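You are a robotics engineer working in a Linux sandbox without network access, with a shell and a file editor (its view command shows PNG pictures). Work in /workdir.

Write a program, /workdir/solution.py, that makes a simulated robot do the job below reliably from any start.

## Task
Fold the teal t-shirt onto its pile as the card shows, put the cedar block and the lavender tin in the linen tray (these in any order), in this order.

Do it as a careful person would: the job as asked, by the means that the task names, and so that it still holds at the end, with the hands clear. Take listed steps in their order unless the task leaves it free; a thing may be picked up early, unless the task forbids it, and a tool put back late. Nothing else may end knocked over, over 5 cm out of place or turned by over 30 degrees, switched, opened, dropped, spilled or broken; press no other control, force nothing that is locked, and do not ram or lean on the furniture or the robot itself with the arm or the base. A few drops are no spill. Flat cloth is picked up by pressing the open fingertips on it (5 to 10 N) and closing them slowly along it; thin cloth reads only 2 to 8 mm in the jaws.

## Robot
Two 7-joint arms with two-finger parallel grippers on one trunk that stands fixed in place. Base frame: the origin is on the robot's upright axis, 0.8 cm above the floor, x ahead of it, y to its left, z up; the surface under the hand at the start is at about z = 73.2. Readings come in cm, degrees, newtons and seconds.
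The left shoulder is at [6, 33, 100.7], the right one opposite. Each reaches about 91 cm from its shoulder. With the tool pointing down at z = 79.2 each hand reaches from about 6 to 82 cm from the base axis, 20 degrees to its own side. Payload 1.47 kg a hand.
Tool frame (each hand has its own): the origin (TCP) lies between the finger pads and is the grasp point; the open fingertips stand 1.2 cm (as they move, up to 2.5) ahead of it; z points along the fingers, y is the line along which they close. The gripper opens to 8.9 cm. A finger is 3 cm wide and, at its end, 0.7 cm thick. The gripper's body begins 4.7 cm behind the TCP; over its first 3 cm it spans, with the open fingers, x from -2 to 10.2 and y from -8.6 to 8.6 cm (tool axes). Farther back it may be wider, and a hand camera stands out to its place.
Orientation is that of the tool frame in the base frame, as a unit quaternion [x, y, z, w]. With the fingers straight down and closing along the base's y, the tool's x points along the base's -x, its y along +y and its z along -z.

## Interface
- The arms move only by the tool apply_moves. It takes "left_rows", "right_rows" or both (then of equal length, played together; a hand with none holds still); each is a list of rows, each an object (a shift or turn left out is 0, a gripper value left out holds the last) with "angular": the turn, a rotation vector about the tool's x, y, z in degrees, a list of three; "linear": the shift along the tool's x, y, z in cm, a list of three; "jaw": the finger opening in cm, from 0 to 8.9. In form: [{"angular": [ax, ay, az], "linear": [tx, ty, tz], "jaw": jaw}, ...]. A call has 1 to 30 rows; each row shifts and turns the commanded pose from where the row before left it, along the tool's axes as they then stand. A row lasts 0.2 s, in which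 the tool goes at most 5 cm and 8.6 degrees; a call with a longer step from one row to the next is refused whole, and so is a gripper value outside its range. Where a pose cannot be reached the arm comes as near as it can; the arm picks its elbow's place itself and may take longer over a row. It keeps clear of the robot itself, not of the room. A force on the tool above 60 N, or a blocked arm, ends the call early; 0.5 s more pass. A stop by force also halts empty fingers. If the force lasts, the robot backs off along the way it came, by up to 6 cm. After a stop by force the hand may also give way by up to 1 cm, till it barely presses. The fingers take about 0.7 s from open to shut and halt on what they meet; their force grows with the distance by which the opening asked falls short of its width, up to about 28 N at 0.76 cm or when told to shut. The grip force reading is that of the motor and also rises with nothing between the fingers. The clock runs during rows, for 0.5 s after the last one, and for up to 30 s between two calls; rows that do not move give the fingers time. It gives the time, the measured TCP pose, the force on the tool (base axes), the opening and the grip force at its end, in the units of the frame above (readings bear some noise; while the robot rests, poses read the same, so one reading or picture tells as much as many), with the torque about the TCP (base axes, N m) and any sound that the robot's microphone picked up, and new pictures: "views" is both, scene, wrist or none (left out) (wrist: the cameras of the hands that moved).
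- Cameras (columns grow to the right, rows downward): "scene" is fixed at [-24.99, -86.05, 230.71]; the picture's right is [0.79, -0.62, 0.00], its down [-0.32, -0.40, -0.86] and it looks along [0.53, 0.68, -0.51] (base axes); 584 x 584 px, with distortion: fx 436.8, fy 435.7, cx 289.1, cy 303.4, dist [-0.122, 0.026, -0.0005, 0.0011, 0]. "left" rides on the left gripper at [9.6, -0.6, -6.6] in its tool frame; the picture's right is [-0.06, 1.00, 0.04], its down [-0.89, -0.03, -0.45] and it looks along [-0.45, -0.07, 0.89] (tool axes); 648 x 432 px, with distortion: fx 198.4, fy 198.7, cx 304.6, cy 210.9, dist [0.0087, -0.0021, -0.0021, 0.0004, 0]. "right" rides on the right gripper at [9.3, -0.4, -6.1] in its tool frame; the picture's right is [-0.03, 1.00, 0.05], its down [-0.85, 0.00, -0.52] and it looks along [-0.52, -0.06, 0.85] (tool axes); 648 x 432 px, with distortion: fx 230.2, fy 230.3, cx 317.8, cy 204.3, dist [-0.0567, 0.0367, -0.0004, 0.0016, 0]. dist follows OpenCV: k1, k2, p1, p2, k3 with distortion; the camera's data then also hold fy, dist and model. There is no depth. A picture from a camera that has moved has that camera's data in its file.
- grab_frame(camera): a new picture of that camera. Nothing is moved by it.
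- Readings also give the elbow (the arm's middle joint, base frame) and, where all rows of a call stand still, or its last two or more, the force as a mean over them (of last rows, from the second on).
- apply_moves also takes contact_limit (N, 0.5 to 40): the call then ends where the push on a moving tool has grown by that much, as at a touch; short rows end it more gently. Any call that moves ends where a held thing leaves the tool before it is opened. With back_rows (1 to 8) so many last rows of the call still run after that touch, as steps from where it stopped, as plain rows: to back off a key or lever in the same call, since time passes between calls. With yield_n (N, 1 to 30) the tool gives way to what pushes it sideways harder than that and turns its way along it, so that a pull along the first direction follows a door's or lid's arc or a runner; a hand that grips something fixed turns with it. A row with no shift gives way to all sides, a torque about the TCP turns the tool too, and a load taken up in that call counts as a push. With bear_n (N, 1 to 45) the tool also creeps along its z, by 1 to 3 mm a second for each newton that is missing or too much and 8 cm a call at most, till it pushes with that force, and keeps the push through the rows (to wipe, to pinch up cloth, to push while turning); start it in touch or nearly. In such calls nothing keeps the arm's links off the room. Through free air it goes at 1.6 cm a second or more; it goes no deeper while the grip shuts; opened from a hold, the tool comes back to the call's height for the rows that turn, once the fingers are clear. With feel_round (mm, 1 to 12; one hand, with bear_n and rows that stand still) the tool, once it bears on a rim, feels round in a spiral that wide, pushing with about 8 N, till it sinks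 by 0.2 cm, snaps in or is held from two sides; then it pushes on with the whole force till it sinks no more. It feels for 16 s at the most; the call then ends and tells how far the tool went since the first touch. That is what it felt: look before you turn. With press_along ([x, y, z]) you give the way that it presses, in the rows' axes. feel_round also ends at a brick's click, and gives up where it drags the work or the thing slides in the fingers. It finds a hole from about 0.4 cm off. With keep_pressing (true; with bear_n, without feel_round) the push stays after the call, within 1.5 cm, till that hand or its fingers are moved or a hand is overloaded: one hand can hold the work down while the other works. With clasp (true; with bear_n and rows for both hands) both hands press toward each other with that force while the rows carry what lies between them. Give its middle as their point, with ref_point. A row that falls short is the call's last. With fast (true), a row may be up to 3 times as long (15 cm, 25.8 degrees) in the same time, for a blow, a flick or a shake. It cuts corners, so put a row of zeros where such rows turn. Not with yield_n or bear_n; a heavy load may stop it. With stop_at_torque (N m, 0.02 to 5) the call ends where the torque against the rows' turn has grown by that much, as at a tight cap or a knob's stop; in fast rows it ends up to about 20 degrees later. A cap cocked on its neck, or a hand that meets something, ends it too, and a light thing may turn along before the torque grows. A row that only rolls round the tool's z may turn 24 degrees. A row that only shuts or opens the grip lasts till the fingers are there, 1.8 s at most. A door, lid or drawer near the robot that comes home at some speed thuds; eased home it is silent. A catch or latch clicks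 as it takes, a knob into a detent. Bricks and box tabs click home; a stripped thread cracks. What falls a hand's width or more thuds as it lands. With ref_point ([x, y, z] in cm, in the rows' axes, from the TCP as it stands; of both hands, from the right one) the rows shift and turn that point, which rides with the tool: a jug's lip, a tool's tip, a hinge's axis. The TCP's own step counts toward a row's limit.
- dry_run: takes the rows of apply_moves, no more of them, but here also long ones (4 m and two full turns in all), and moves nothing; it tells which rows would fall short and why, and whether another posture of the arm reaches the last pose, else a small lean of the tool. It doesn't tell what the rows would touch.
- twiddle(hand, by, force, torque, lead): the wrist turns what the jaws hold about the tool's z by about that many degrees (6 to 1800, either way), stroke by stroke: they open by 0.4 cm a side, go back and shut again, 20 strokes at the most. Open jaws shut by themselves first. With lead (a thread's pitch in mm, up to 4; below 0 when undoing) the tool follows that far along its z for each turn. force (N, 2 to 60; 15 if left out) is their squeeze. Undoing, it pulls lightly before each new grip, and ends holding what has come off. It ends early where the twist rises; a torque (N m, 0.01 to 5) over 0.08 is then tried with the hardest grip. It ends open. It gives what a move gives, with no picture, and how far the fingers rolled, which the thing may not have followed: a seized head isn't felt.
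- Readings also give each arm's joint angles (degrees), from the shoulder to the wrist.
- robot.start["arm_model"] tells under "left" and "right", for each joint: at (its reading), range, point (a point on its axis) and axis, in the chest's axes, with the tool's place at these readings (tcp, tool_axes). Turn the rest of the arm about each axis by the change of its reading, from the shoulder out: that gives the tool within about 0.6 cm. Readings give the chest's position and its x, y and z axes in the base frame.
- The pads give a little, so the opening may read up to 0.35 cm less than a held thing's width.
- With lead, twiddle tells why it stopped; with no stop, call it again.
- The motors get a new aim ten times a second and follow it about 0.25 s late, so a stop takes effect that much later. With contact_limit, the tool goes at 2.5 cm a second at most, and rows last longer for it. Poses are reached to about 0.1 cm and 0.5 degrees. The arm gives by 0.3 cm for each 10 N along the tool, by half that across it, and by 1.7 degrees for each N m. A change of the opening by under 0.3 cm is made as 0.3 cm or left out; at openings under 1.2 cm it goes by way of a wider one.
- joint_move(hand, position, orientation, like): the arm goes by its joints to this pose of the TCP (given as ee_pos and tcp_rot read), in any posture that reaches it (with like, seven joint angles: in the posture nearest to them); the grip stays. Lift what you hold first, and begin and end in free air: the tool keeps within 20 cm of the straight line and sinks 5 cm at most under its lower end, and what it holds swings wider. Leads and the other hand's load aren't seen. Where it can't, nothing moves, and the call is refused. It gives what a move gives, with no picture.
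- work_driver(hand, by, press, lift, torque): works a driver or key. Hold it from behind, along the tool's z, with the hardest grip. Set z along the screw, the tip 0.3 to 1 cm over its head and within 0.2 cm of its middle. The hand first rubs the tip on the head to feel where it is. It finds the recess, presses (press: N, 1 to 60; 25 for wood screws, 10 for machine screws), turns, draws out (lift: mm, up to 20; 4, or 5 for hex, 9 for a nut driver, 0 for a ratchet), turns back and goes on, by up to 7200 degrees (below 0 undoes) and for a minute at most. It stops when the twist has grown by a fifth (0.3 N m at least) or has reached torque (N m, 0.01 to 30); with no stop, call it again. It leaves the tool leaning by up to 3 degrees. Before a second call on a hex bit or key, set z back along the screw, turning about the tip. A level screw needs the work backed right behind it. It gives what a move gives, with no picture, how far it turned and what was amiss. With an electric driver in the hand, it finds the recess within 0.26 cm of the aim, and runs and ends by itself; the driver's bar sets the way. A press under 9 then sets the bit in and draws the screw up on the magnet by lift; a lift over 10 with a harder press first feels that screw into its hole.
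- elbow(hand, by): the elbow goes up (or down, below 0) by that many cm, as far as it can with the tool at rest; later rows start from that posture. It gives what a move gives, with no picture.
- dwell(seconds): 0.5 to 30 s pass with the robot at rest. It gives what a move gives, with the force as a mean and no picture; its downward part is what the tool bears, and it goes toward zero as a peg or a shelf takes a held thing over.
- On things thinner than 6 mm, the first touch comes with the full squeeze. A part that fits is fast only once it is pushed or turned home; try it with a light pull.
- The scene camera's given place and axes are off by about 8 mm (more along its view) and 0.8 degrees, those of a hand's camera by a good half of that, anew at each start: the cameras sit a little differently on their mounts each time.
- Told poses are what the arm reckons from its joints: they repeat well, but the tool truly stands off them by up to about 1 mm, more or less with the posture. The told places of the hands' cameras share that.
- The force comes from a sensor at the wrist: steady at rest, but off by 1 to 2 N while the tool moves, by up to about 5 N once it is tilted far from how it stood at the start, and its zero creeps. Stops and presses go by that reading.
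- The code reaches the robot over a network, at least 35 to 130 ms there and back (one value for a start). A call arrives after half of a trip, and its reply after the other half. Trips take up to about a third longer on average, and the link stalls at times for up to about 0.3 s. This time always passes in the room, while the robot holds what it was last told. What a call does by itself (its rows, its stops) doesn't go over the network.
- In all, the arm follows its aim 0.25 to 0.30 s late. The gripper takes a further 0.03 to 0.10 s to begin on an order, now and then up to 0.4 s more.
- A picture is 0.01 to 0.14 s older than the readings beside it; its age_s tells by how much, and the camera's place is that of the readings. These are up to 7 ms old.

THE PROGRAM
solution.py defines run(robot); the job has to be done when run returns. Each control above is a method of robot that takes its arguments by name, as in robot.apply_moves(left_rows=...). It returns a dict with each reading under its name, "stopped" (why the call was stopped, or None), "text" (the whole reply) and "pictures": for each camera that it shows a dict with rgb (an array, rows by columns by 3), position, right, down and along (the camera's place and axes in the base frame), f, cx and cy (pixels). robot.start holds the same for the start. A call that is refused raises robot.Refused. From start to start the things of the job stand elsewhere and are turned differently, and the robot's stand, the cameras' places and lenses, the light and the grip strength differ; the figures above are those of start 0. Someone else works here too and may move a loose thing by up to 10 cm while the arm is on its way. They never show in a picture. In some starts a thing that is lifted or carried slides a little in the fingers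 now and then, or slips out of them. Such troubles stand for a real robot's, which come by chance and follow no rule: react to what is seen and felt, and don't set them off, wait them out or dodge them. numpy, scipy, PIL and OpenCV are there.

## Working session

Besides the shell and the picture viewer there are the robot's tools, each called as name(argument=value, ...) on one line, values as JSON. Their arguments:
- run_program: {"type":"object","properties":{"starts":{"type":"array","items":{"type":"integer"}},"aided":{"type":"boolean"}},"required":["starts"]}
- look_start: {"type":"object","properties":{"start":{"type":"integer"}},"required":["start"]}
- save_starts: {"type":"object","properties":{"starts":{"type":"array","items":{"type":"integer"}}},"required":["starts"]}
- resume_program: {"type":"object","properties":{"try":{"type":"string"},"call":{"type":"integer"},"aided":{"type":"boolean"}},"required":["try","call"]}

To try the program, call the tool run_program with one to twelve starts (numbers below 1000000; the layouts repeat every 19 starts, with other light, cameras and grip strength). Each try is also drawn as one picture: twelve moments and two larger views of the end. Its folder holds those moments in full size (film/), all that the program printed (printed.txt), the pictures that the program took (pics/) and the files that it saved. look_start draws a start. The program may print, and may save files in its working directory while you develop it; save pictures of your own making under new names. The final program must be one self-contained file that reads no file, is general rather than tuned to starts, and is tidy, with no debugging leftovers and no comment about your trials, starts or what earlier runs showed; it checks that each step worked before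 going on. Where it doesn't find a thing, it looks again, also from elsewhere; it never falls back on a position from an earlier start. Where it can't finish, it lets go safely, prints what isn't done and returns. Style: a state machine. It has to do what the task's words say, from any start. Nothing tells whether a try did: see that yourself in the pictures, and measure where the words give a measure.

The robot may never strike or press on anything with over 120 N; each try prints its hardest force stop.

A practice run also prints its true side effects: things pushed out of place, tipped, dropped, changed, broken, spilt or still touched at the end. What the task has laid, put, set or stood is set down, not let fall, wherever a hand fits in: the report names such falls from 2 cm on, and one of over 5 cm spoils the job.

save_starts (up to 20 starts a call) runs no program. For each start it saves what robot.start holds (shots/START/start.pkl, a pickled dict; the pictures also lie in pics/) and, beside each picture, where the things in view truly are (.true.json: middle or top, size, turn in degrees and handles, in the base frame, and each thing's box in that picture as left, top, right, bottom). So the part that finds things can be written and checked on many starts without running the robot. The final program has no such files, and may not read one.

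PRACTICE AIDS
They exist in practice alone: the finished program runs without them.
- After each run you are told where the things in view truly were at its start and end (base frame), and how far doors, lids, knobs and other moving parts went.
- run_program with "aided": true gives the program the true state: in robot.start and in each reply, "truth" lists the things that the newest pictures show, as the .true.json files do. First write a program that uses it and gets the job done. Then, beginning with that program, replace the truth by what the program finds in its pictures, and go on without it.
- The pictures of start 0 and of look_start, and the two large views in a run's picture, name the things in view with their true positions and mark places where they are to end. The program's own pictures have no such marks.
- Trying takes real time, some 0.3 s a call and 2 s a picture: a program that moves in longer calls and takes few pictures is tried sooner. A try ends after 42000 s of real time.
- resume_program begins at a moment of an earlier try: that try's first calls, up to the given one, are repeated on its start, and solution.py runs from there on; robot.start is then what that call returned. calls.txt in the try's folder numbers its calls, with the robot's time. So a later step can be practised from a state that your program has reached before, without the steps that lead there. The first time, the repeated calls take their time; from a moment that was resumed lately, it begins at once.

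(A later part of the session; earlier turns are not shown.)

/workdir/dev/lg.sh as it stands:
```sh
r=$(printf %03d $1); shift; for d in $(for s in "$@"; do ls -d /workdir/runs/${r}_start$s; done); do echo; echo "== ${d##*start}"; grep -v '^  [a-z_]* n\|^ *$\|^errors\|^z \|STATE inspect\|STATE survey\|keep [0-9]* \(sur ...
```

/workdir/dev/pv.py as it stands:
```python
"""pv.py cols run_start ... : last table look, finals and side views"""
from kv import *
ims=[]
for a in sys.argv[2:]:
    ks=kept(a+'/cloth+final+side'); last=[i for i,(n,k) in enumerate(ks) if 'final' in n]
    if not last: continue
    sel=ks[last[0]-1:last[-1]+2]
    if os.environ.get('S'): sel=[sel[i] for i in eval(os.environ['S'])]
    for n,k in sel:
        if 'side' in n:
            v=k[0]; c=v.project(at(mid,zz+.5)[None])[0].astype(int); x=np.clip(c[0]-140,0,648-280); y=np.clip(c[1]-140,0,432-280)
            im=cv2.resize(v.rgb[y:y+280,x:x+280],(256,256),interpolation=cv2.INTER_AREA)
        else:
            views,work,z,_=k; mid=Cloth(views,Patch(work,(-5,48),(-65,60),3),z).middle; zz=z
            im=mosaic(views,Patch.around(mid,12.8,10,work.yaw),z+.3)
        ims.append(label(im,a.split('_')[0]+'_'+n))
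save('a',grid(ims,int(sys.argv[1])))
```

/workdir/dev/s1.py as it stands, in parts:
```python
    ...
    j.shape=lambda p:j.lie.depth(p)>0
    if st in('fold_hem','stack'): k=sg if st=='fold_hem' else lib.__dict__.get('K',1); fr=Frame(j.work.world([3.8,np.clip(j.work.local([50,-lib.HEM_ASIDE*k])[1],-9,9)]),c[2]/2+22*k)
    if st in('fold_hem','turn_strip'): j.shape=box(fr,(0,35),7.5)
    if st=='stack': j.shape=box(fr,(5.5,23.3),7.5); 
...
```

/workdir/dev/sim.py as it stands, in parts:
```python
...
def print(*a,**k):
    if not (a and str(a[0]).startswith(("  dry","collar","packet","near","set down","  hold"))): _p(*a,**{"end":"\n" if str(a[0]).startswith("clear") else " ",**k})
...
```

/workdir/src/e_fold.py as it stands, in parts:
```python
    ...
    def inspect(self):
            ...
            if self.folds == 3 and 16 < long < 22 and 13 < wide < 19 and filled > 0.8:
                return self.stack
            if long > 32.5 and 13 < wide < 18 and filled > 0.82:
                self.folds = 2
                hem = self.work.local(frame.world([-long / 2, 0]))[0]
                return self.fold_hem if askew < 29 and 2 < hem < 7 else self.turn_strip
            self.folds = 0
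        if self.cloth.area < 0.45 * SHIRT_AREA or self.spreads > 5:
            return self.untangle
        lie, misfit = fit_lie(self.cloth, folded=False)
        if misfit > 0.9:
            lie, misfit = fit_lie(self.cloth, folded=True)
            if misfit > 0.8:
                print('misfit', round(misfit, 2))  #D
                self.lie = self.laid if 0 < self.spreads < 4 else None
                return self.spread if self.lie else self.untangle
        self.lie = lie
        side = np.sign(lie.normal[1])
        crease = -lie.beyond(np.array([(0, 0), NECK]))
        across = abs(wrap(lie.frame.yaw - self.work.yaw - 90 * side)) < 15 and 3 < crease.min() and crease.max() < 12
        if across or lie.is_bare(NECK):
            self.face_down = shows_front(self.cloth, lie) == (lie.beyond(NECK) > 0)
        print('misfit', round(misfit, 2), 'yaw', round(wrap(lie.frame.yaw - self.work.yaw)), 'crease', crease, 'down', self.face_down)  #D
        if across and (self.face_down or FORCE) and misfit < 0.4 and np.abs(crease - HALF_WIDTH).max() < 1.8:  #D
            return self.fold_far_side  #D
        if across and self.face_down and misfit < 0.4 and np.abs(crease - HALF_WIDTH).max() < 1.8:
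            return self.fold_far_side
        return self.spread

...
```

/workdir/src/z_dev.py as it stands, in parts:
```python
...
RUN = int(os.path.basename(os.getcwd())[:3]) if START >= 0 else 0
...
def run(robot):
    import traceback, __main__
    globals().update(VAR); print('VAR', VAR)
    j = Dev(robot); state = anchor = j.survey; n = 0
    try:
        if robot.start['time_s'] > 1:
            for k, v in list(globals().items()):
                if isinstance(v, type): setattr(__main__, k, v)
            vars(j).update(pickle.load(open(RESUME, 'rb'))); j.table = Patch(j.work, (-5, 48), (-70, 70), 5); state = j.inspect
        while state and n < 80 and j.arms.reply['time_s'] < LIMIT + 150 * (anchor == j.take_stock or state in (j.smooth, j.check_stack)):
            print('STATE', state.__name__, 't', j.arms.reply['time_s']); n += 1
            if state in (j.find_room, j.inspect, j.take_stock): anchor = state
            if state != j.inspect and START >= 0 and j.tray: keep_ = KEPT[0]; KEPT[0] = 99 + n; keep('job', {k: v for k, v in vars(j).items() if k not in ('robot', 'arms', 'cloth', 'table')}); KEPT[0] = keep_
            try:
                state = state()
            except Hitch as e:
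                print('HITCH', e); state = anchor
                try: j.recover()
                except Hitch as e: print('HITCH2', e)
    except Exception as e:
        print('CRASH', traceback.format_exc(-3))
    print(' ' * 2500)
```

View /workdir/view/a.png

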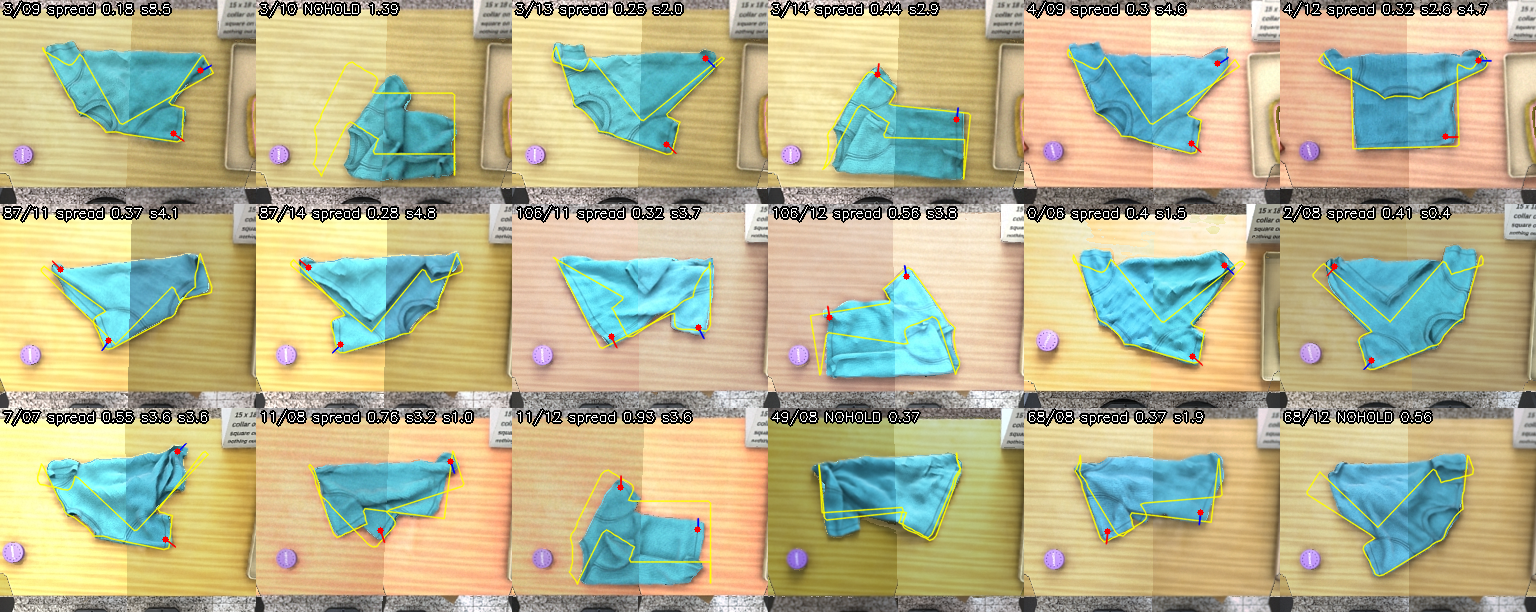

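run_program(starts=[11,30,49,68,87,106,125,144,163,182,201,220], aided=true)

```text
start 11: the program ran to its end; ended at 178 s after 97 calls; force stops 0; side effects: none; picture: runs/021_start11/film.png
truly, at the start (base frame, cm): teal baby t-shirt middle [69.1, -11.4, 74.5], its own corners (two of the hem, then the upper outer ends) [[52.7, 4.2, 74.4], [49.4, -22.5, 74.7], [75.3, -33.3, 74.5], [80.4, 8.2, 74.5]], the middle of its top edge [85.1, -13.4, 74.4], 100% lying open; cedar block middle [61.3, 29.3, 75.2], turned -73.0 degrees; linen tray top [64.4, -53.7, 74.6], turned -98.0 degrees; lavender tin middle [59.9, 15.2, 75.3], turned 0.0 degrees
truly, at the end (base frame, cm): teal baby t-shirt middle [59.0, -53.6, 80.1], its own corners (two of the hem, then the upper outer ends) [[67.4, -58.9, 79.2], [67.6, -51.7, 79.5], [60.9, -58.1, 80.6], [59.3, -48.1, 79.6]], the middle of its top edge [67.3, -54.0, 80.4], 24% lying open; cedar block middle [61.3, 29.3, 75.2], turned -73.0 degrees; linen tray top [64.5, -53.7, 74.6], turned -98.0 degrees; lavender tin middle [59.9, 15.2, 75.3], turned 0.0 degrees; folded baby t-shirt middle [60.4, -53.0, 75.6], turned -100.0 degrees; folded baby t-shirt middle [59.8, -53.6, 77.6], turned -97.0 degrees; linen tray middle [64.5, -53.7, 75.3], turned -98.0 degrees; folding card middle [88.2, -53.2, 85.9], turned -95.0 degrees; brown carton back wall middle [54.2, -26.6, 40.9], turned to 178.0 degrees (shut 90.0, open 0.0); brown carton back bottom flap middle [46.7, -20.9, 40.9], turned to 0.0 degrees (shut 90.0, open 0.0)
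truly, parts that move: brown carton left bottom flap turns from 90 (shut) to 0 (open) degrees: 0 at the start, 0 to 0 on the way, 0 at the end; brown carton back bottom flap turns from 90 (shut) to 0 (open) degrees: 0 at the start, 0 to 0 on the way, 0 at the end; brown carton back wall turns from 90 (shut) to 0 (open) degrees: 178 at the start, 178 to 178 on the way, 178 at the end

start 30: the program ran to its end; ended at 209 s after 108 calls; force stops 0; side effects: none; picture: runs/021_start30/film.png
truly, at the start (base frame, cm): teal baby t-shirt middle [69.1, -11.4, 74.5], its own corners (two of the hem, then the upper outer ends) [[52.7, 4.2, 74.4], [49.4, -22.5, 74.7], [75.3, -33.3, 74.5], [80.4, 8.2, 74.5]], the middle of its top edge [85.1, -13.4, 74.4], 100% lying open; cedar block middle [61.3, 29.3, 75.2], turned -73.0 degrees; linen tray top [64.4, -53.7, 74.6], turned -98.0 degrees; lavender tin middle [59.9, 15.2, 75.3], turned 0.0 degrees
truly, at the end (base frame, cm): teal baby t-shirt middle [59.2, -52.5, 80.1], its own corners (two of the hem, then the upper outer ends) [[66.1, -45.1, 77.5], [64.8, -58.5, 78.8], [56.8, -46.1, 79.7], [64.7, -55.2, 80.9]], the middle of its top edge [68.9, -54.5, 78.5], 28% lying open; cedar block middle [61.3, 29.3, 75.2], turned -73.0 degrees; linen tray top [64.4, -53.7, 74.6], turned -98.0 degrees; lavender tin middle [59.9, 15.2, 75.3], turned 0.0 degrees; folded baby t-shirt middle [60.4, -53.0, 75.6], turned -100.0 degrees; folded baby t-shirt middle [59.7, -53.6, 77.6], turned -97.0 degrees; linen tray middle [64.4, -53.7, 75.3], turned -98.0 degrees; folding card middle [88.2, -53.2, 85.9], turned -95.0 degrees; brown carton back top flap middle [61.7, -32.2, 40.9], turned to 0.0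 degrees (shut 90.0, open 0.0); brown carton back wall middle [54.2, -26.6, 40.9], turned to 178.0 degrees (shut 90.0, open 0.0); brown carton back bottom flap middle [46.7, -20.9, 40.9], turned to 0.0 degrees (shut 90.0, open 0.0)
truly, parts that move: brown carton left bottom flap turns from 90 (shut) to 0 (open) degrees: 0 at the start, 0 to 0 on the way, 0 at the end; brown carton back bottom flap turns from 90 (shut) to 0 (open) degrees: 0 at the start, 0 to 0 on the way, 0 at the end; brown carton back wall turns from 90 (shut) to 0 (open) degrees: 178 at the start, 178 to 178 on the way, 178 at the end; brown carton back top flap turns from 90 (shut) to 0 (open) degrees: 0 at the start, 0 to 0 on the way, 0 at the end

start 49: the program ran to its end; ended at 183 s after 96 calls; force stops 0; side effects: none; picture: runs/021_start49/film.png
truly, at the start (base frame, cm): teal baby t-shirt middle [69.1, -11.4, 74.5], its own corners (two of the hem, then the upper outer ends) [[52.7, 4.2, 74.4], [49.4, -22.5, 74.7], [75.3, -33.3, 74.5], [80.4, 8.2, 74.5]], the middle of its top edge [85.1, -13.4, 74.4], 100% lying open; cedar block middle [61.3, 29.3, 75.2], turned -73.0 degrees; linen tray top [64.4, -53.7, 74.6], turned -98.0 degrees; lavender tin middle [59.9, 15.2, 75.3], turned 0.0 degrees; folded baby t-shirt middle [59.7, -53.6, 77.6], turned -97.0 degrees; folded baby t-shirt middle [60.4, -53.0, 75.6], turned -100.0 degrees; linen tray middle [64.4, -53.7, 75.3], turned -98.0 degrees; folding card middle [88.2, -53.2, 85.9], turned -95.0 degrees
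truly, at the end (base frame, cm): teal baby t-shirt middle [59.5, -53.9, 80.0], its own corners (two of the hem, then the upper outer ends) [[67.5, -60.2, 79.8], [68.5, -53.7, 79.6], [62.5, -58.1, 81.4], [60.7, -48.1, 79.7]], the middle of its top edge [67.7, -56.8, 79.8], 25% lying open; cedar block middle [61.3, 29.3, 75.2], turned -73.0 degrees; linen tray top [64.4, -53.7, 74.6], turned -98.0 degrees; lavender tin middle [59.9, 15.2, 75.3], turned 0.0 degrees; folded baby t-shirt middle [60.4, -53.0, 75.6], turned -100.0 degrees; folded baby t-shirt middle [59.7, -53.6, 77.6], turned -97.0 degrees; linen tray middle [64.4, -53.7, 75.3], turned -98.0 degrees; folding card middle [88.2, -53.2, 85.9], turned -95.0 degrees; brown carton back top flap middle [61.7, -32.2, 40.9], turned to 0.0 degrees (shut 90.0, open 0.0); red tape gun middle [67.8, -48.6, 42.6], turned 39.0 degrees; brown carton back wall middle [54.2, -26.6, 40.9], turned to 178.0 degrees (shut 90.0, open 0.0); brown carton back bottom flap middle [46.7, -20.9, 40.9], turned to 0.0 degrees (shut 90.0, open 0.0)
truly, parts that move: brown carton left bottom flap turns from 90 (shut) to 0 (open) degrees: 0 at the start, 0 to 0 on the way, 0 at the end; brown carton left wall turns from 90 (shut) to 0 (open) degrees: 2 at the start, 2 to 2 on the way, 2 at the end; brown carton front bottom flap turns from 90 (shut) to 0 (open) degrees: 0 at the start, 0 to 0 on the way, 0 at the end; brown carton back bottom flap turns from 90 (shut) to 0 (open) degrees: 0 at the start, 0 to 0 on the way, 0 at the end; brown carton back wall turns from 90 (shut) to 0 (open) degrees: 178 at the start, 178 to 178 on the way, 178 at the end; brown carton back top flap turns from 90 (shut) to 0 (open) degrees: 0 at the start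, 0 to 0 on the way, 0 at the end

start 68: the program ran to its end; ended at 174 s after 96 calls; force stops 0; side effects: none; picture: runs/021_start68/film.png
truly, at the start (base frame, cm): teal baby t-shirt middle [69.1, -11.4, 74.5], its own corners (two of the hem, then the upper outer ends) [[52.7, 4.2, 74.4], [49.4, -22.5, 74.7], [75.3, -33.3, 74.5], [80.4, 8.2, 74.5]], the middle of its top edge [85.1, -13.4, 74.4], 100% lying open; cedar block middle [61.3, 29.3, 75.2], turned -73.0 degrees; linen tray top [64.4, -53.7, 74.6], turned -98.0 degrees; lavender tin middle [59.9, 15.2, 75.3], turned 0.0 degrees
truly, at the end (base frame, cm): teal baby t-shirt middle [59.2, -54.2, 80.1], its own corners (two of the hem, then the upper outer ends) [[66.9, -60.7, 79.7], [67.8, -54.5, 79.9], [60.6, -59.2, 81.6], [60.7, -48.0, 79.6]], the middle of its top edge [67.9, -56.1, 79.9], 26% lying open; cedar block middle [61.3, 29.3, 75.2], turned -73.0 degrees; linen tray top [64.4, -53.7, 74.6], turned -98.0 degrees; lavender tin middle [59.9, 15.2, 75.3], turned 0.0 degrees; folded baby t-shirt middle [60.4, -53.0, 75.6], turned -100.0 degrees; folded baby t-shirt middle [59.7, -53.6, 77.6], turned -97.0 degrees; linen tray middle [64.4, -53.7, 75.3], turned -98.0 degrees; folding card middle [88.2, -53.2, 85.9], turned -95.0 degrees; brown carton back top flap middle [61.7, -32.2, 40.9], turned to 0.0 degrees (shut 90.0, open 0.0); brown carton back wall middle [54.2, -26.6, 40.9], turned to 178.0 degrees (shut 90.0, open 0.0); brown carton back bottom flap middle [46.7, -20.9, 40.9], turned to 0.0 degrees (shut 90.0, open 0.0)
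truly, parts that move: brown carton left bottom flap turns from 90 (shut) to 0 (open) degrees: 0 at the start, 0 to 0 on the way, 0 at the end; brown carton front bottom flap turns from 90 (shut) to 0 (open) degrees: 0 at the start, 0 to 0 on the way, 0 at the end; brown carton back bottom flap turns from 90 (shut) to 0 (open) degrees: 0 at the start, 0 to 0 on the way, 0 at the end; brown carton back wall turns from 90 (shut) to 0 (open) degrees: 178 at the start, 178 to 178 on the way, 178 at the end; brown carton back top flap turns from 90 (shut) to 0 (open) degrees: 0 at the start, 0 to 0 on the way, 0 at the end

start 87: the program ran to its end; ended at 180 s after 98 calls; force stops 0; side effects: none; picture: runs/021_start87/film.png
truly, at the start (base frame, cm): teal baby t-shirt middle [69.1, -11.4, 74.5], its own corners (two of the hem, then the upper outer ends) [[52.7, 4.2, 74.4], [49.4, -22.5, 74.7], [75.3, -33.3, 74.5], [80.4, 8.2, 74.5]], the middle of its top edge [85.1, -13.4, 74.4], 100% lying open; cedar block middle [61.3, 29.3, 75.2], turned -73.0 degrees; linen tray top [64.4, -53.7, 74.6], turned -98.0 degrees; lavender tin middle [59.9, 15.2, 75.3], turned 0.0 degrees
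truly, at the end (base frame, cm): teal baby t-shirt middle [58.8, -53.7, 80.2], its own corners (two of the hem, then the upper outer ends) [[66.5, -60.6, 80.4], [67.9, -53.5, 80.0], [61.3, -55.6, 79.4], [62.8, -50.2, 81.3]], the middle of its top edge [67.4, -54.3, 81.7], 24% lying open; cedar block middle [61.3, 29.3, 75.2], turned -73.0 degrees; linen tray top [64.4, -53.7, 74.6], turned -98.0 degrees; lavender tin middle [59.9, 15.2, 75.3], turned 0.0 degrees; folded baby t-shirt middle [60.4, -53.0, 75.6], turned -100.0 degrees; folded baby t-shirt middle [59.7, -53.5, 77.6], turned -97.0 degrees; linen tray middle [64.4, -53.7, 75.3], turned -98.0 degrees; folding card middle [88.2, -53.2, 85.9], turned -95.0 degrees; brown carton back top flap middle [61.7, -32.2, 40.9], turned to 0.0 degrees (shut 90.0, open 0.0); red tape gun middle [67.8, -48.6, 42.6], turned 39.0 degrees; brown carton back wall middle [54.2, -26.6, 40.9], turned to 178.0 degrees (shut 90.0, open 0.0); brown carton back bottom flap middle [46.7, -20.9, 40.9], turned to 0.0 degrees (shut 90.0, open 0.0)
truly, parts that move: brown carton left bottom flap turns from 90 (shut) to 0 (open) degrees: 0 at the start, 0 to 0 on the way, 0 at the end; brown carton back bottom flap turns from 90 (shut) to 0 (open) degrees: 0 at the start, 0 to 0 on the way, 0 at the end; brown carton back wall turns from 90 (shut) to 0 (open) degrees: 178 at the start, 178 to 178 on the way, 178 at the end; brown carton back top flap turns from 90 (shut) to 0 (open) degrees: 0 at the start, 0 to 0 on the way, 0 at the end

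start 106: the program ran to its end; ended at 189 s after 98 calls; force stops 0; side effects: none; picture: runs/021_start106/film.png
truly, at the start (base frame, cm): teal baby t-shirt middle [69.1, -11.4, 74.5], its own corners (two of the hem, then the upper outer ends) [[52.7, 4.2, 74.4], [49.4, -22.5, 74.7], [75.3, -33.3, 74.5], [80.4, 8.2, 74.5]], the middle of its top edge [85.1, -13.4, 74.4], 100% lying open; cedar block middle [61.3, 29.3, 75.2], turned -73.0 degrees; linen tray top [64.4, -53.7, 74.6], turned -98.0 degrees; lavender tin middle [59.9, 15.2, 75.3], turned 0.0 degrees; folded baby t-shirt middle [59.7, -53.6, 77.6], turned -97.0 degrees; folded baby t-shirt middle [60.4, -53.0, 75.6], turned -100.0 degrees; linen tray middle [64.4, -53.7, 75.3], turned -98.0 degrees
truly, at the end (base frame, cm): teal baby t-shirt middle [58.7, -53.1, 80.1], its own corners (two of the hem, then the upper outer ends) [[66.0, -58.8, 78.8], [66.5, -51.9, 80.4], [59.8, -57.8, 79.8], [59.4, -48.5, 81.1]], the middle of its top edge [67.3, -53.2, 79.8], 23% lying open; cedar block middle [61.3, 29.3, 75.2], turned -73.0 degrees; linen tray top [64.4, -53.7, 74.6], turned -98.0 degrees; lavender tin middle [59.9, 15.2, 75.3], turned 0.0 degrees; folded baby t-shirt middle [60.4, -53.0, 75.6], turned -100.0 degrees; folded baby t-shirt middle [59.7, -53.6, 77.6], turned -97.0 degrees; linen tray middle [64.4, -53.7, 75.3], turned -98.0 degrees; folding card middle [88.2, -53.2, 85.9], turned -95.0 degrees; brown carton back top flap middle [61.7, -32.2, 40.9], turned to 0.0 degrees (shut 90.0, open 0.0); brown carton back wall middle [54.2, -26.6, 40.9], turned to 178.0 degrees (shut 90.0, open 0.0); brown carton back bottom flap middle [46.7, -20.9, 40.9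], turned to 0.0 degrees (shut 90.0, open 0.0)
truly, parts that move: brown carton back bottom flap turns from 90 (shut) to 0 (open) degrees: 0 at the start, 0 to 0 on the way, 0 at the end; brown carton back wall turns from 90 (shut) to 0 (open) degrees: 178 at the start, 178 to 178 on the way, 178 at the end; brown carton back top flap turns from 90 (shut) to 0 (open) degrees: 0 at the start, 0 to 0 on the way, 0 at the end

start 125: the program ran to its end; ended at 187 s after 98 calls; force stops 0; side effects: none; picture: runs/021_start125/film.png
truly, at the start (base frame, cm): teal baby t-shirt middle [69.1, -11.4, 74.5], its own corners (two of the hem, then the upper outer ends) [[52.7, 4.2, 74.4], [49.4, -22.5, 74.7], [75.3, -33.3, 74.5], [80.4, 8.2, 74.5]], the middle of its top edge [85.1, -13.4, 74.4], 100% lying open; cedar block middle [61.3, 29.3, 75.2], turned -73.0 degrees; linen tray top [64.4, -53.7, 74.6], turned -98.0 degrees; lavender tin middle [59.9, 15.2, 75.3], turned 0.0 degrees; folded baby t-shirt middle [59.7, -53.6, 77.6], turned -97.0 degrees; folded baby t-shirt middle [60.4, -53.0, 75.6], turned -100.0 degrees; linen tray middle [64.4, -53.7, 75.3], turned -98.0 degrees
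truly, at the end (base frame, cm): teal baby t-shirt middle [58.4, -53.6, 80.0], its own corners (two of the hem, then the upper outer ends) [[66.6, -59.5, 79.8], [67.4, -52.4, 79.7], [58.4, -60.9, 80.0], [60.3, -48.4, 80.5]], the middle of its top edge [66.6, -54.1, 81.1], 25% lying open; cedar block middle [61.3, 29.3, 75.2], turned -73.0 degrees; linen tray top [64.4, -53.7, 74.6], turned -98.0 degrees; lavender tin middle [59.9, 15.2, 75.3], turned 0.0 degrees; folded baby t-shirt middle [60.4, -53.0, 75.6], turned -100.0 degrees; folded baby t-shirt middle [59.7, -53.5, 77.6], turned -97.0 degrees; linen tray middle [64.4, -53.7, 75.3], turned -98.0 degrees; folding card middle [88.2, -53.2, 85.9], turned -95.0 degrees; brown carton back top flap middle [61.7, -32.2, 40.9], turned to 0.0 degrees (shut 90.0, open 0.0); red tape gun middle [67.8, -48.6, 42.6], turned 39.0 degrees; brown carton back wall middle [54.2, -26.6, 40.9], turned to 178.0 degrees (shut 90.0, open 0.0); brown carton back bottom flap middle [46.7, -20.9, 40.9], turned to 0.0 degrees (shut 90.0, open 0.0)
truly, parts that move: brown carton left bottom flap turns from 90 (shut) to 0 (open) degrees: 0 at the start, 0 to 0 on the way, 0 at the end; brown carton left wall turns from 90 (shut) to 0 (open) degrees: 2 at the start, 2 to 2 on the way, 2 at the end; brown carton left top flap turns from 90 (shut) to 0 (open) degrees: 0 at the start, 0 to 0 on the way, 0 at the end; brown carton back bottom flap turns from 90 (shut) to 0 (open) degrees: 0 at the start, 0 to 0 on the way, 0 at the end; brown carton back wall turns from 90 (shut) to 0 (open) degrees: 178 at the start, 178 to 178 on the way, 178 at the end; brown carton back top flap turns from 90 (shut) to 0 (open) degrees: 0 at the start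, 0 to 0 on the way, 0 at the end

start 144: the program ran to its end; ended at 198 s after 109 calls; force stops 0; side effects: none; picture: runs/021_start144/film.png
truly, at the start (base frame, cm): teal baby t-shirt middle [69.1, -11.4, 74.5], its own corners (two of the hem, then the upper outer ends) [[52.7, 4.2, 74.4], [49.4, -22.5, 74.7], [75.3, -33.3, 74.5], [80.4, 8.2, 74.5]], the middle of its top edge [85.1, -13.4, 74.4], 100% lying open; cedar block middle [61.3, 29.3, 75.2], turned -73.0 degrees; linen tray top [64.4, -53.7, 74.6], turned -98.0 degrees; lavender tin middle [59.9, 15.2, 75.3], turned 0.0 degrees
truly, at the end (base frame, cm): teal baby t-shirt middle [59.6, -53.2, 79.8], its own corners (two of the hem, then the upper outer ends) [[68.6, -59.2, 79.5], [69.0, -52.7, 80.0], [62.2, -56.5, 79.7], [60.8, -47.8, 80.4]], the middle of its top edge [67.8, -52.3, 80.3], 26% lying open; cedar block middle [61.3, 29.3, 75.2], turned -73.0 degrees; linen tray top [64.4, -53.7, 74.6], turned -98.0 degrees; lavender tin middle [59.9, 15.2, 75.3], turned 0.0 degrees; folded baby t-shirt middle [60.4, -53.0, 75.6], turned -100.0 degrees; folded baby t-shirt middle [59.7, -53.5, 77.6], turned -97.0 degrees; linen tray middle [64.4, -53.7, 75.3], turned -98.0 degrees; folding card middle [88.2, -53.2, 85.9], turned -95.0 degrees; brown carton back top flap middle [61.7, -32.2, 40.9], turned to 0.0 degrees (shut 90.0, open 0.0); brown carton back wall middle [54.2, -26.6, 40.9], turned to 178.0 degrees (shut 90.0, open 0.0); brown carton back bottom flap middle [46.7, -20.9, 40.9], turned to 0.0 degrees (shut 90.0, open 0.0)
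truly, parts that move: brown carton left bottom flap turns from 90 (shut) to 0 (open) degrees: 0 at the start, 0 to 0 on the way, 0 at the end; brown carton front bottom flap turns from 90 (shut) to 0 (open) degrees: 0 at the start, 0 to 0 on the way, 0 at the end; brown carton back bottom flap turns from 90 (shut) to 0 (open) degrees: 0 at the start, 0 to 0 on the way, 0 at the end; brown carton back wall turns from 90 (shut) to 0 (open) degrees: 178 at the start, 178 to 178 on the way, 178 at the end; brown carton back top flap turns from 90 (shut) to 0 (open) degrees: 0 at the start, 0 to 0 on the way, 0 at the end

start 163: the program ran to its end; ended at 200 s after 109 calls; force stops 0; side effects: none; picture: runs/021_start163/film.png
truly, at the start (base frame, cm): teal baby t-shirt middle [69.1, -11.4, 74.5], its own corners (two of the hem, then the upper outer ends) [[52.7, 4.2, 74.4], [49.4, -22.5, 74.7], [75.3, -33.3, 74.5], [80.4, 8.2, 74.5]], the middle of its top edge [85.1, -13.4, 74.4], 100% lying open; cedar block middle [61.3, 29.3, 75.2], turned -73.0 degrees; linen tray top [64.4, -53.7, 74.6], turned -98.0 degrees; lavender tin middle [59.9, 15.2, 75.3], turned 0.0 degrees; folded baby t-shirt middle [59.7, -53.6, 77.6], turned -97.0 degrees; folded baby t-shirt middle [60.4, -53.0, 75.6], turned -100.0 degrees; linen tray middle [64.4, -53.7, 75.3], turned -98.0 degrees
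truly, at the end (base frame, cm): teal baby t-shirt middle [58.9, -53.3, 79.9], its own corners (two of the hem, then the upper outer ends) [[65.7, -50.8, 79.5], [67.0, -60.5, 80.0], [59.4, -50.6, 81.4], [59.9, -49.9, 79.5]], the middle of its top edge [67.9, -55.9, 78.8], 27% lying open; cedar block middle [61.3, 29.3, 75.2], turned -73.0 degrees; linen tray top [64.4, -53.7, 74.6], turned -98.0 degrees; lavender tin middle [59.9, 15.2, 75.3], turned 0.0 degrees; folded baby t-shirt middle [60.4, -53.0, 75.6], turned -100.0 degrees; folded baby t-shirt middle [59.7, -53.5, 77.6], turned -97.0 degrees; linen tray middle [64.4, -53.7, 75.3], turned -98.0 degrees; folding card middle [88.2, -53.2, 85.9], turned -95.0 degrees; brown carton back top flap middle [61.7, -32.2, 40.9], turned to 0.0 degrees (shut 90.0, open 0.0); brown carton back wall middle [54.2, -26.6, 40.9], turned to 178.0 degrees (shut 90.0, open 0.0); brown carton back bottom flap middle [46.7, -20.9, 40.9], turned to 0.0 degrees (shut 90.0, open 0.0)
truly, parts that move: brown carton left bottom flap turns from 90 (shut) to 0 (open) degrees: 0 at the start, 0 to 0 on the way, 0 at the end; brown carton back bottom flap turns from 90 (shut) to 0 (open) degrees: 0 at the start, 0 to 0 on the way, 0 at the end; brown carton back wall turns from 90 (shut) to 0 (open) degrees: 178 at the start, 178 to 178 on the way, 178 at the end; brown carton back top flap turns from 90 (shut) to 0 (open) degrees: 0 at the start, 0 to 0 on the way, 0 at the end

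start 182: the program ran to its end; ended at 208 s after 109 calls; force stops 0; side effects: none; picture: runs/021_start182/film.png
truly, at the start (base frame, cm): teal baby t-shirt middle [69.1, -11.4, 74.5], its own corners (two of the hem, then the upper outer ends) [[52.7, 4.2, 74.4], [49.4, -22.5, 74.7], [75.3, -33.3, 74.5], [80.4, 8.2, 74.5]], the middle of its top edge [85.1, -13.4, 74.4], 100% lying open; cedar block middle [61.3, 29.3, 75.2], turned -73.0 degrees; linen tray top [64.4, -53.7, 74.6], turned -98.0 degrees; lavender tin middle [59.9, 15.2, 75.3], turned 0.0 degrees; folded baby t-shirt middle [59.7, -53.6, 77.6], turned -97.0 degrees; folded baby t-shirt middle [60.4, -53.0, 75.6], turned -100.0 degrees; linen tray middle [64.4, -53.7, 75.3], turned -98.0 degrees; folding card middle [88.2, -53.2, 85.9], turned -95.0 degrees
truly, at the end (base frame, cm): teal baby t-shirt middle [59.2, -54.3, 80.1], its own corners (two of the hem, then the upper outer ends) [[68.7, -51.0, 79.5], [66.8, -61.3, 79.4], [60.0, -50.7, 81.6], [57.0, -53.1, 79.1]], the middle of its top edge [68.0, -55.9, 79.7], 26% lying open; cedar block middle [61.3, 29.3, 75.2], turned -73.0 degrees; linen tray top [64.4, -53.7, 74.6], turned -98.0 degrees; lavender tin middle [59.9, 15.2, 75.3], turned 0.0 degrees; folded baby t-shirt middle [60.4, -53.0, 75.6], turned -100.0 degrees; folded baby t-shirt middle [59.7, -53.6, 77.6], turned -97.0 degrees; linen tray middle [64.4, -53.7, 75.3], turned -98.0 degrees; folding card middle [88.2, -53.2, 85.9], turned -95.0 degrees; brown carton back top flap middle [61.7, -32.2, 40.9], turned to 0.0 degrees (shut 90.0, open 0.0); brown carton back wall middle [54.2, -26.6, 40.9], turned to 178.0 degrees (shut 90.0, open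 0.0); brown carton back bottom flap middle [46.7, -20.9, 40.9], turned to 0.0 degrees (shut 90.0, open 0.0)
truly, parts that move: brown carton left bottom flap turns from 90 (shut) to 0 (open) degrees: 0 at the start, 0 to 0 on the way, 0 at the end; brown carton front bottom flap turns from 90 (shut) to 0 (open) degrees: 0 at the start, 0 to 0 on the way, 0 at the end; brown carton back bottom flap turns from 90 (shut) to 0 (open) degrees: 0 at the start, 0 to 0 on the way, 0 at the end; brown carton back wall turns from 90 (shut) to 0 (open) degrees: 178 at the start, 178 to 178 on the way, 178 at the end; brown carton back top flap turns from 90 (shut) to 0 (open) degrees: 0 at the start, 0 to 0 on the way, 0 at the end

start 201: the program ran to its end; ended at 262 s after 114 calls; force stops 0; side effects: none; picture: runs/021_start201/film.png
truly, at the start (base frame, cm): teal baby t-shirt middle [69.1, -11.4, 74.5], its own corners (two of the hem, then the upper outer ends) [[52.7, 4.2, 74.4], [49.4, -22.5, 74.7], [75.3, -33.3, 74.5], [80.4, 8.2, 74.5]], the middle of its top edge [85.1, -13.4, 74.4], 100% lying open; cedar block middle [61.3, 29.3, 75.2], turned -73.0 degrees; linen tray top [64.4, -53.7, 74.6], turned -98.0 degrees; lavender tin middle [59.9, 15.2, 75.3], turned 0.0 degrees; folded baby t-shirt middle [59.7, -53.6, 77.6], turned -97.0 degrees; folded baby t-shirt middle [60.4, -53.0, 75.6], turned -100.0 degrees; linen tray middle [64.4, -53.7, 75.3], turned -98.0 degrees
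truly, at the end (base frame, cm): teal baby t-shirt middle [74.3, -10.8, 74.8], its own corners (two of the hem, then the upper outer ends) [[67.1, -11.0, 76.4], [79.7, -30.4, 75.9], [60.7, -22.9, 75.3], [81.5, 10.1, 75.6]], the middle of its top edge [64.5, -2.2, 74.6], 65% lying open; cedar block middle [61.3, 29.3, 75.2], turned -73.0 degrees; linen tray top [64.4, -53.7, 74.6], turned -98.0 degrees; lavender tin middle [59.9, 15.2, 75.3], turned 0.0 degrees; folding card middle [88.2, -53.2, 85.9], turned -95.0 degrees; linen tray middle [64.4, -53.7, 75.3], turned -98.0 degrees; folded baby t-shirt middle [60.4, -53.0, 75.6], turned -100.0 degrees; folded baby t-shirt middle [59.7, -53.6, 77.6], turned -97.0 degrees
truly, parts that move: brown carton left bottom flap turns from 90 (shut) to 0 (open) degrees: 0 at the start, 0 to 0 on the way, 0 at the end; brown carton back bottom flap turns from 90 (shut) to 0 (open) degrees: 0 at the start, 0 to 0 on the way, 0 at the end; brown carton back wall turns from 90 (shut) to 0 (open) degrees: 178 at the start, 178 to 178 on the way, 178 at the end; brown carton back top flap turns from 90 (shut) to 0 (open) degrees: 0 at the start, 0 to 0 on the way, 0 at the end

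start 220: the program ran to its end; ended at 186 s after 98 calls; force stops 0; side effects: none; picture: runs/021_start220/film.png
truly, at the start (base frame, cm): teal baby t-shirt middle [69.1, -11.5, 74.5], its own corners (two of the hem, then the upper outer ends) [[52.7, 4.1, 74.4], [49.4, -22.6, 74.7], [75.3, -33.3, 74.5], [80.4, 8.2, 74.5]], the middle of its top edge [85.1, -13.4, 74.4], 100% lying open; cedar block middle [61.3, 29.3, 75.2], turned -74.0 degrees; linen tray top [64.4, -53.7, 74.6], turned -98.0 degrees; lavender tin middle [59.9, 15.2, 75.3], turned 0.0 degrees
truly, at the end (base frame, cm): teal baby t-shirt middle [60.4, -52.7, 79.9], its own corners (two of the hem, then the upper outer ends) [[68.2, -60.3, 78.3], [69.2, -50.9, 79.7], [63.1, -58.3, 80.4], [61.9, -47.6, 80.6]], the middle of its top edge [69.0, -52.2, 80.2], 29% lying open; cedar block middle [61.3, 29.3, 75.2], turned -74.0 degrees; linen tray top [64.4, -53.7, 74.6], turned -98.0 degrees; lavender tin middle [59.9, 15.2, 75.3], turned 0.0 degrees; folded baby t-shirt middle [60.3, -53.0, 75.6], turned -100.0 degrees; folded baby t-shirt middle [59.7, -53.6, 77.6], turned -97.0 degrees; linen tray middle [64.4, -53.7, 75.3], turned -98.0 degrees; folding card middle [88.2, -53.2, 85.9], turned -95.0 degrees; brown carton back top flap middle [61.7, -32.2, 40.9], turned to 0.0 degrees (shut 90.0, open 0.0); brown carton back wall middle [54.2, -26.6, 40.9], turned to 178.0 degrees (shut 90.0, open 0.0); brown carton back bottom flap middle [46.7, -20.9, 40.9], turned to 0.0 degrees (shut 90.0, open 0.0)
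truly, parts that move: brown carton left bottom flap turns from 90 (shut) to 0 (open) degrees: 0 at the start, 0 to 0 on the way, 0 at the end; brown carton front bottom flap turns from 90 (shut) to 0 (open) degrees: 0 at the start, 0 to 0 on the way, 0 at the end; brown carton back bottom flap turns from 90 (shut) to 0 (open) degrees: 0 at the start, 0 to 0 on the way, 0 at the end; brown carton back wall turns from 90 (shut) to 0 (open) degrees: 178 at the start, 178 to 178 on the way, 178 at the end; brown carton back top flap turns from 90 (shut) to 0 (open) degrees: 0 at the start, 0 to 0 on the way, 0 at the end
```

```bash
cd /workdir/dev; cat > st.py <<'E'
"""st.py RUN [starts]: one line a start"""
import sys,glob,re
for d in sorted(glob.glob(f'/workdir/runs/{int(sys.argv[1]):03d}_*'),key=lambda d:int(d.split('start')[1].split('_')[0])):
    s=d.split('start')[1]
    if sys.argv[2:] and s not in sys.argv[2:]: continue
    o=[]; t=0
    for l in open(d+'/printed.txt'):
        l=re.sub(r' +',' ',l.strip()).replace('[ ','[').replace(' ]',']'); w=l.split()
        if not w: continue
        if w[0]=='STATE':
            t=w[3]
            if w[1] not in('inspect','survey','find_room','spread'): o.append('>'+{'untangle':'U','fold_far_side':'FAR','turn_strip':'TURN','fold_hem':'HEM'}.get(w[1],w[1]))
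        elif w[0]=='misfit': o.append('m'+w[1]+(re.search(r'\[.*\]',l)[0].replace('[116.7 85.7]','flat')+{'True':'D','False':'U','None':'?'}[w[-1]] if len(w)>2 else ''))
        elif w[0]=='spread': o.append(f">S{w[1][0]}{'f'*(w[3]=='True')}{w[5]}")
        elif w[0]=='oblong': o.append(' '.join(w[1:4]))
        elif w[0] in('HITCH','HITCH2','CRASH'): o.append('!'+re.sub(r'stopped in row \d+ |; the commanded.*','',l[6:])[:70]+'!')
        elif w[0]=='on': o.append(l[8:])
        elif w[0]=='TRUE' and o and 'yaw' in o[-1]: o.append('top'+w[2])
        elif w[0] in('span','NOTE','Not'): o.append(' '.join(w[w[0]!='Not':]))
    print(s+':',*o,'t',t)
E
python st.py 21; S=[0,-2,-1] python pv.py 6 21_11 21_30 21_49 21_68 21_87 21_106 21_125 21_144 21_163 21_182 21_220
```

```text
11: m0.08flatU >Sr69 m0.1[7. 7.3]U >FAR [34.5 15.1] 0.92 >TURN [34.8 15.4] 0.87 >HEM [18.2 16.2] 0.87 >stack >smooth [-8.2 -8.2] [9.6 7.9] [17.8 14.8] 0.91 yaw 9 top9.2 >check_stack [-8.6 -7.9] [9.3 8.] [17.5 14.9] 0.91 yaw 8 top8.0 t 166.8
30: m0.09flatU >Sr68 m0.1[5.3 6.8]U >Srf24 m0.2[7.3 8.7]D >FAR [34.2 14.9] 0.91 >TURN [34.6 15.2] 0.87 >HEM [18.6 15.6] 0.81 >stack >smooth [-8.7 -7.9] [10.4 9.2] [18.2 15.2] 0.86 yaw 15 top8.5 >check_stack [-8.8 -7.3] [10.2 9.2] [18.4 15.2] 0.84 yaw 15 top7.8 t 198.6
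49: m0.1flatU >Sr67 m0.09[7.2 8.3]U >FAR [35. 15.2] 0.93 >TURN [34.9 15.1] 0.91 >HEM [17.8 15.3] 0.94 >stack >smooth [-8.6 -7.5] [10.1 7.1] [18.7 14.6] 0.89 yaw 0 top8.2 >check_stack [-8.6 -7.5] [10. 7.1] [18.5 14.5] 0.9 yaw -2 top7.9 t 173.2
68: m0.09flatU >Sr67 m0.08[6. 8.1]U >FAR [34.8 14.9] 0.9 >TURN [34.5 14.9] 0.92 >HEM [17.9 15.2] 0.91 >stack >smooth [-8.4 -7.7] [10.1 7.3] [17.9 14.8] 0.91 yaw -4 top9.7 >check_stack [-8.6 -7.8] [10.1 7.2] [18.3 14.5] 0.92 yaw -4 top8.3 t 164.8
87: m0.08flatU >Sl-74 m0.08[7.4 8.6]U >FAR [35.4 13.1] 0.91 >TURN [34.6 13.3] 0.91 >HEM [18.9 14.9] 0.9 >stack >smooth [-8.9 -7.8] [9.7 7.4] [18. 14.3] 0.9 yaw -7 top8.6 >check_stack [-9. -8.4] [9.5 7.2] [18.2 14.8] 0.86 yaw -10 top8.3 t 171.7
106: m0.11flatU >Sl-75 m0.13[8.2 8.1]U >FAR [35. 14.2] 0.91 >TURN [35.4 14.2] 0.88 >HEM [18.5 14.6] 0.88 >stack >smooth [-8.9 -6.7] [8.5 7.6] [17.4 14.3] 0.9 yaw 0 top8.2 >check_stack [-8.9 -6.8] [8.3 7.6] [17.2 14.3] 0.91 yaw 0 top8.0 t 179.6
125: m0.09flatU >Sl-75 m0.09[7.6 8.]U >FAR [34.8 14.3] 0.91 >TURN [35.2 14.3] 0.89 >HEM [19. 15.] 0.91 >stack >smooth [-8.9 -7.4] [9. 7.6] [18.1 15.] 0.85 yaw 1 top8.5 >check_stack [-9. -7.5] [8.8 7.6] [17.8 15.] 0.85 yaw 0 top8.1 t 177.8
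144: m0.1flatU >Sl-74 m0.09[7.7 8.8]U >FAR [34.7 13.4] 0.93 >TURN [34.8 13.6] 0.91 >HEM [18.2 14.3] 0.92 >stack >smooth [-8. -6.9] [9.4 7.5] [17.4 14.3] 0.89 yaw 0 top8.4 >check_stack [-8.5 -6.9] [9.5 7.5] [18. 14.4] 0.88 yaw 0 top7.5 t 189.2
163: m0.09flatU >Sl-75 m0.11[7.3 7.3]U >Slf-19 m0.38[8.7 6.5]D >FAR [35.2 15.4] 0.91 >TURN [35.5 15.3] 0.88 >HEM [17.9 15.7] 0.89 >stack >smooth [-8.7 -7.4] [10. 8.] [18.7 15.4] 0.85 yaw -2 top8.5 >check_stack [-8.7 -7.4] [9.5 8.1] [18. 15.8] 0.85 yaw -2 top7.7 t 191.3
182: m0.08flatU >Sl-74 m0.1[7.5 8.2]U >Slf-20 m0.36[8.6 7.8]D >FAR [34.9 15.3] 0.94 >TURN [35.5 15.1] 0.91 >HEM [18. 15.2] 0.95 >stack >smooth [-8.2 -9.] [10.9 6.9] [18.9 15.5] 0.84 yaw -6 top8.5 >check_stack [-8. -9.] [10.9 6.7] [18.7 15.5] 0.83 yaw -6 top8.1 t 198.1
201: m0.1flatU >Sl-74 m0.07[7.7 8.2]U >Slf-23 m0.38[8.3 7.9]D >FAR [35.1 12.4] 0.92 >U 39.8 m0.2[-11.7 12.8]D >Sl70 m1.04 >U 39.5 t 206.4
220: m0.08flatU >Sl-75 m0.07[8. 8.1]U >FAR [34.5 14.7] 0.92 >TURN [35.3 15.] 0.89 >HEM [18.2 15.] 0.9 >stack >smooth [-7.6 -8.] [11. 9.8] [18.1 17.5] 0.87 yaw 4 top8.2 >check_stack [-7.8 -8.] [10.7 9.8] [18.1 17.5] 0.87 yaw 4 top7.7 t 176.2
```

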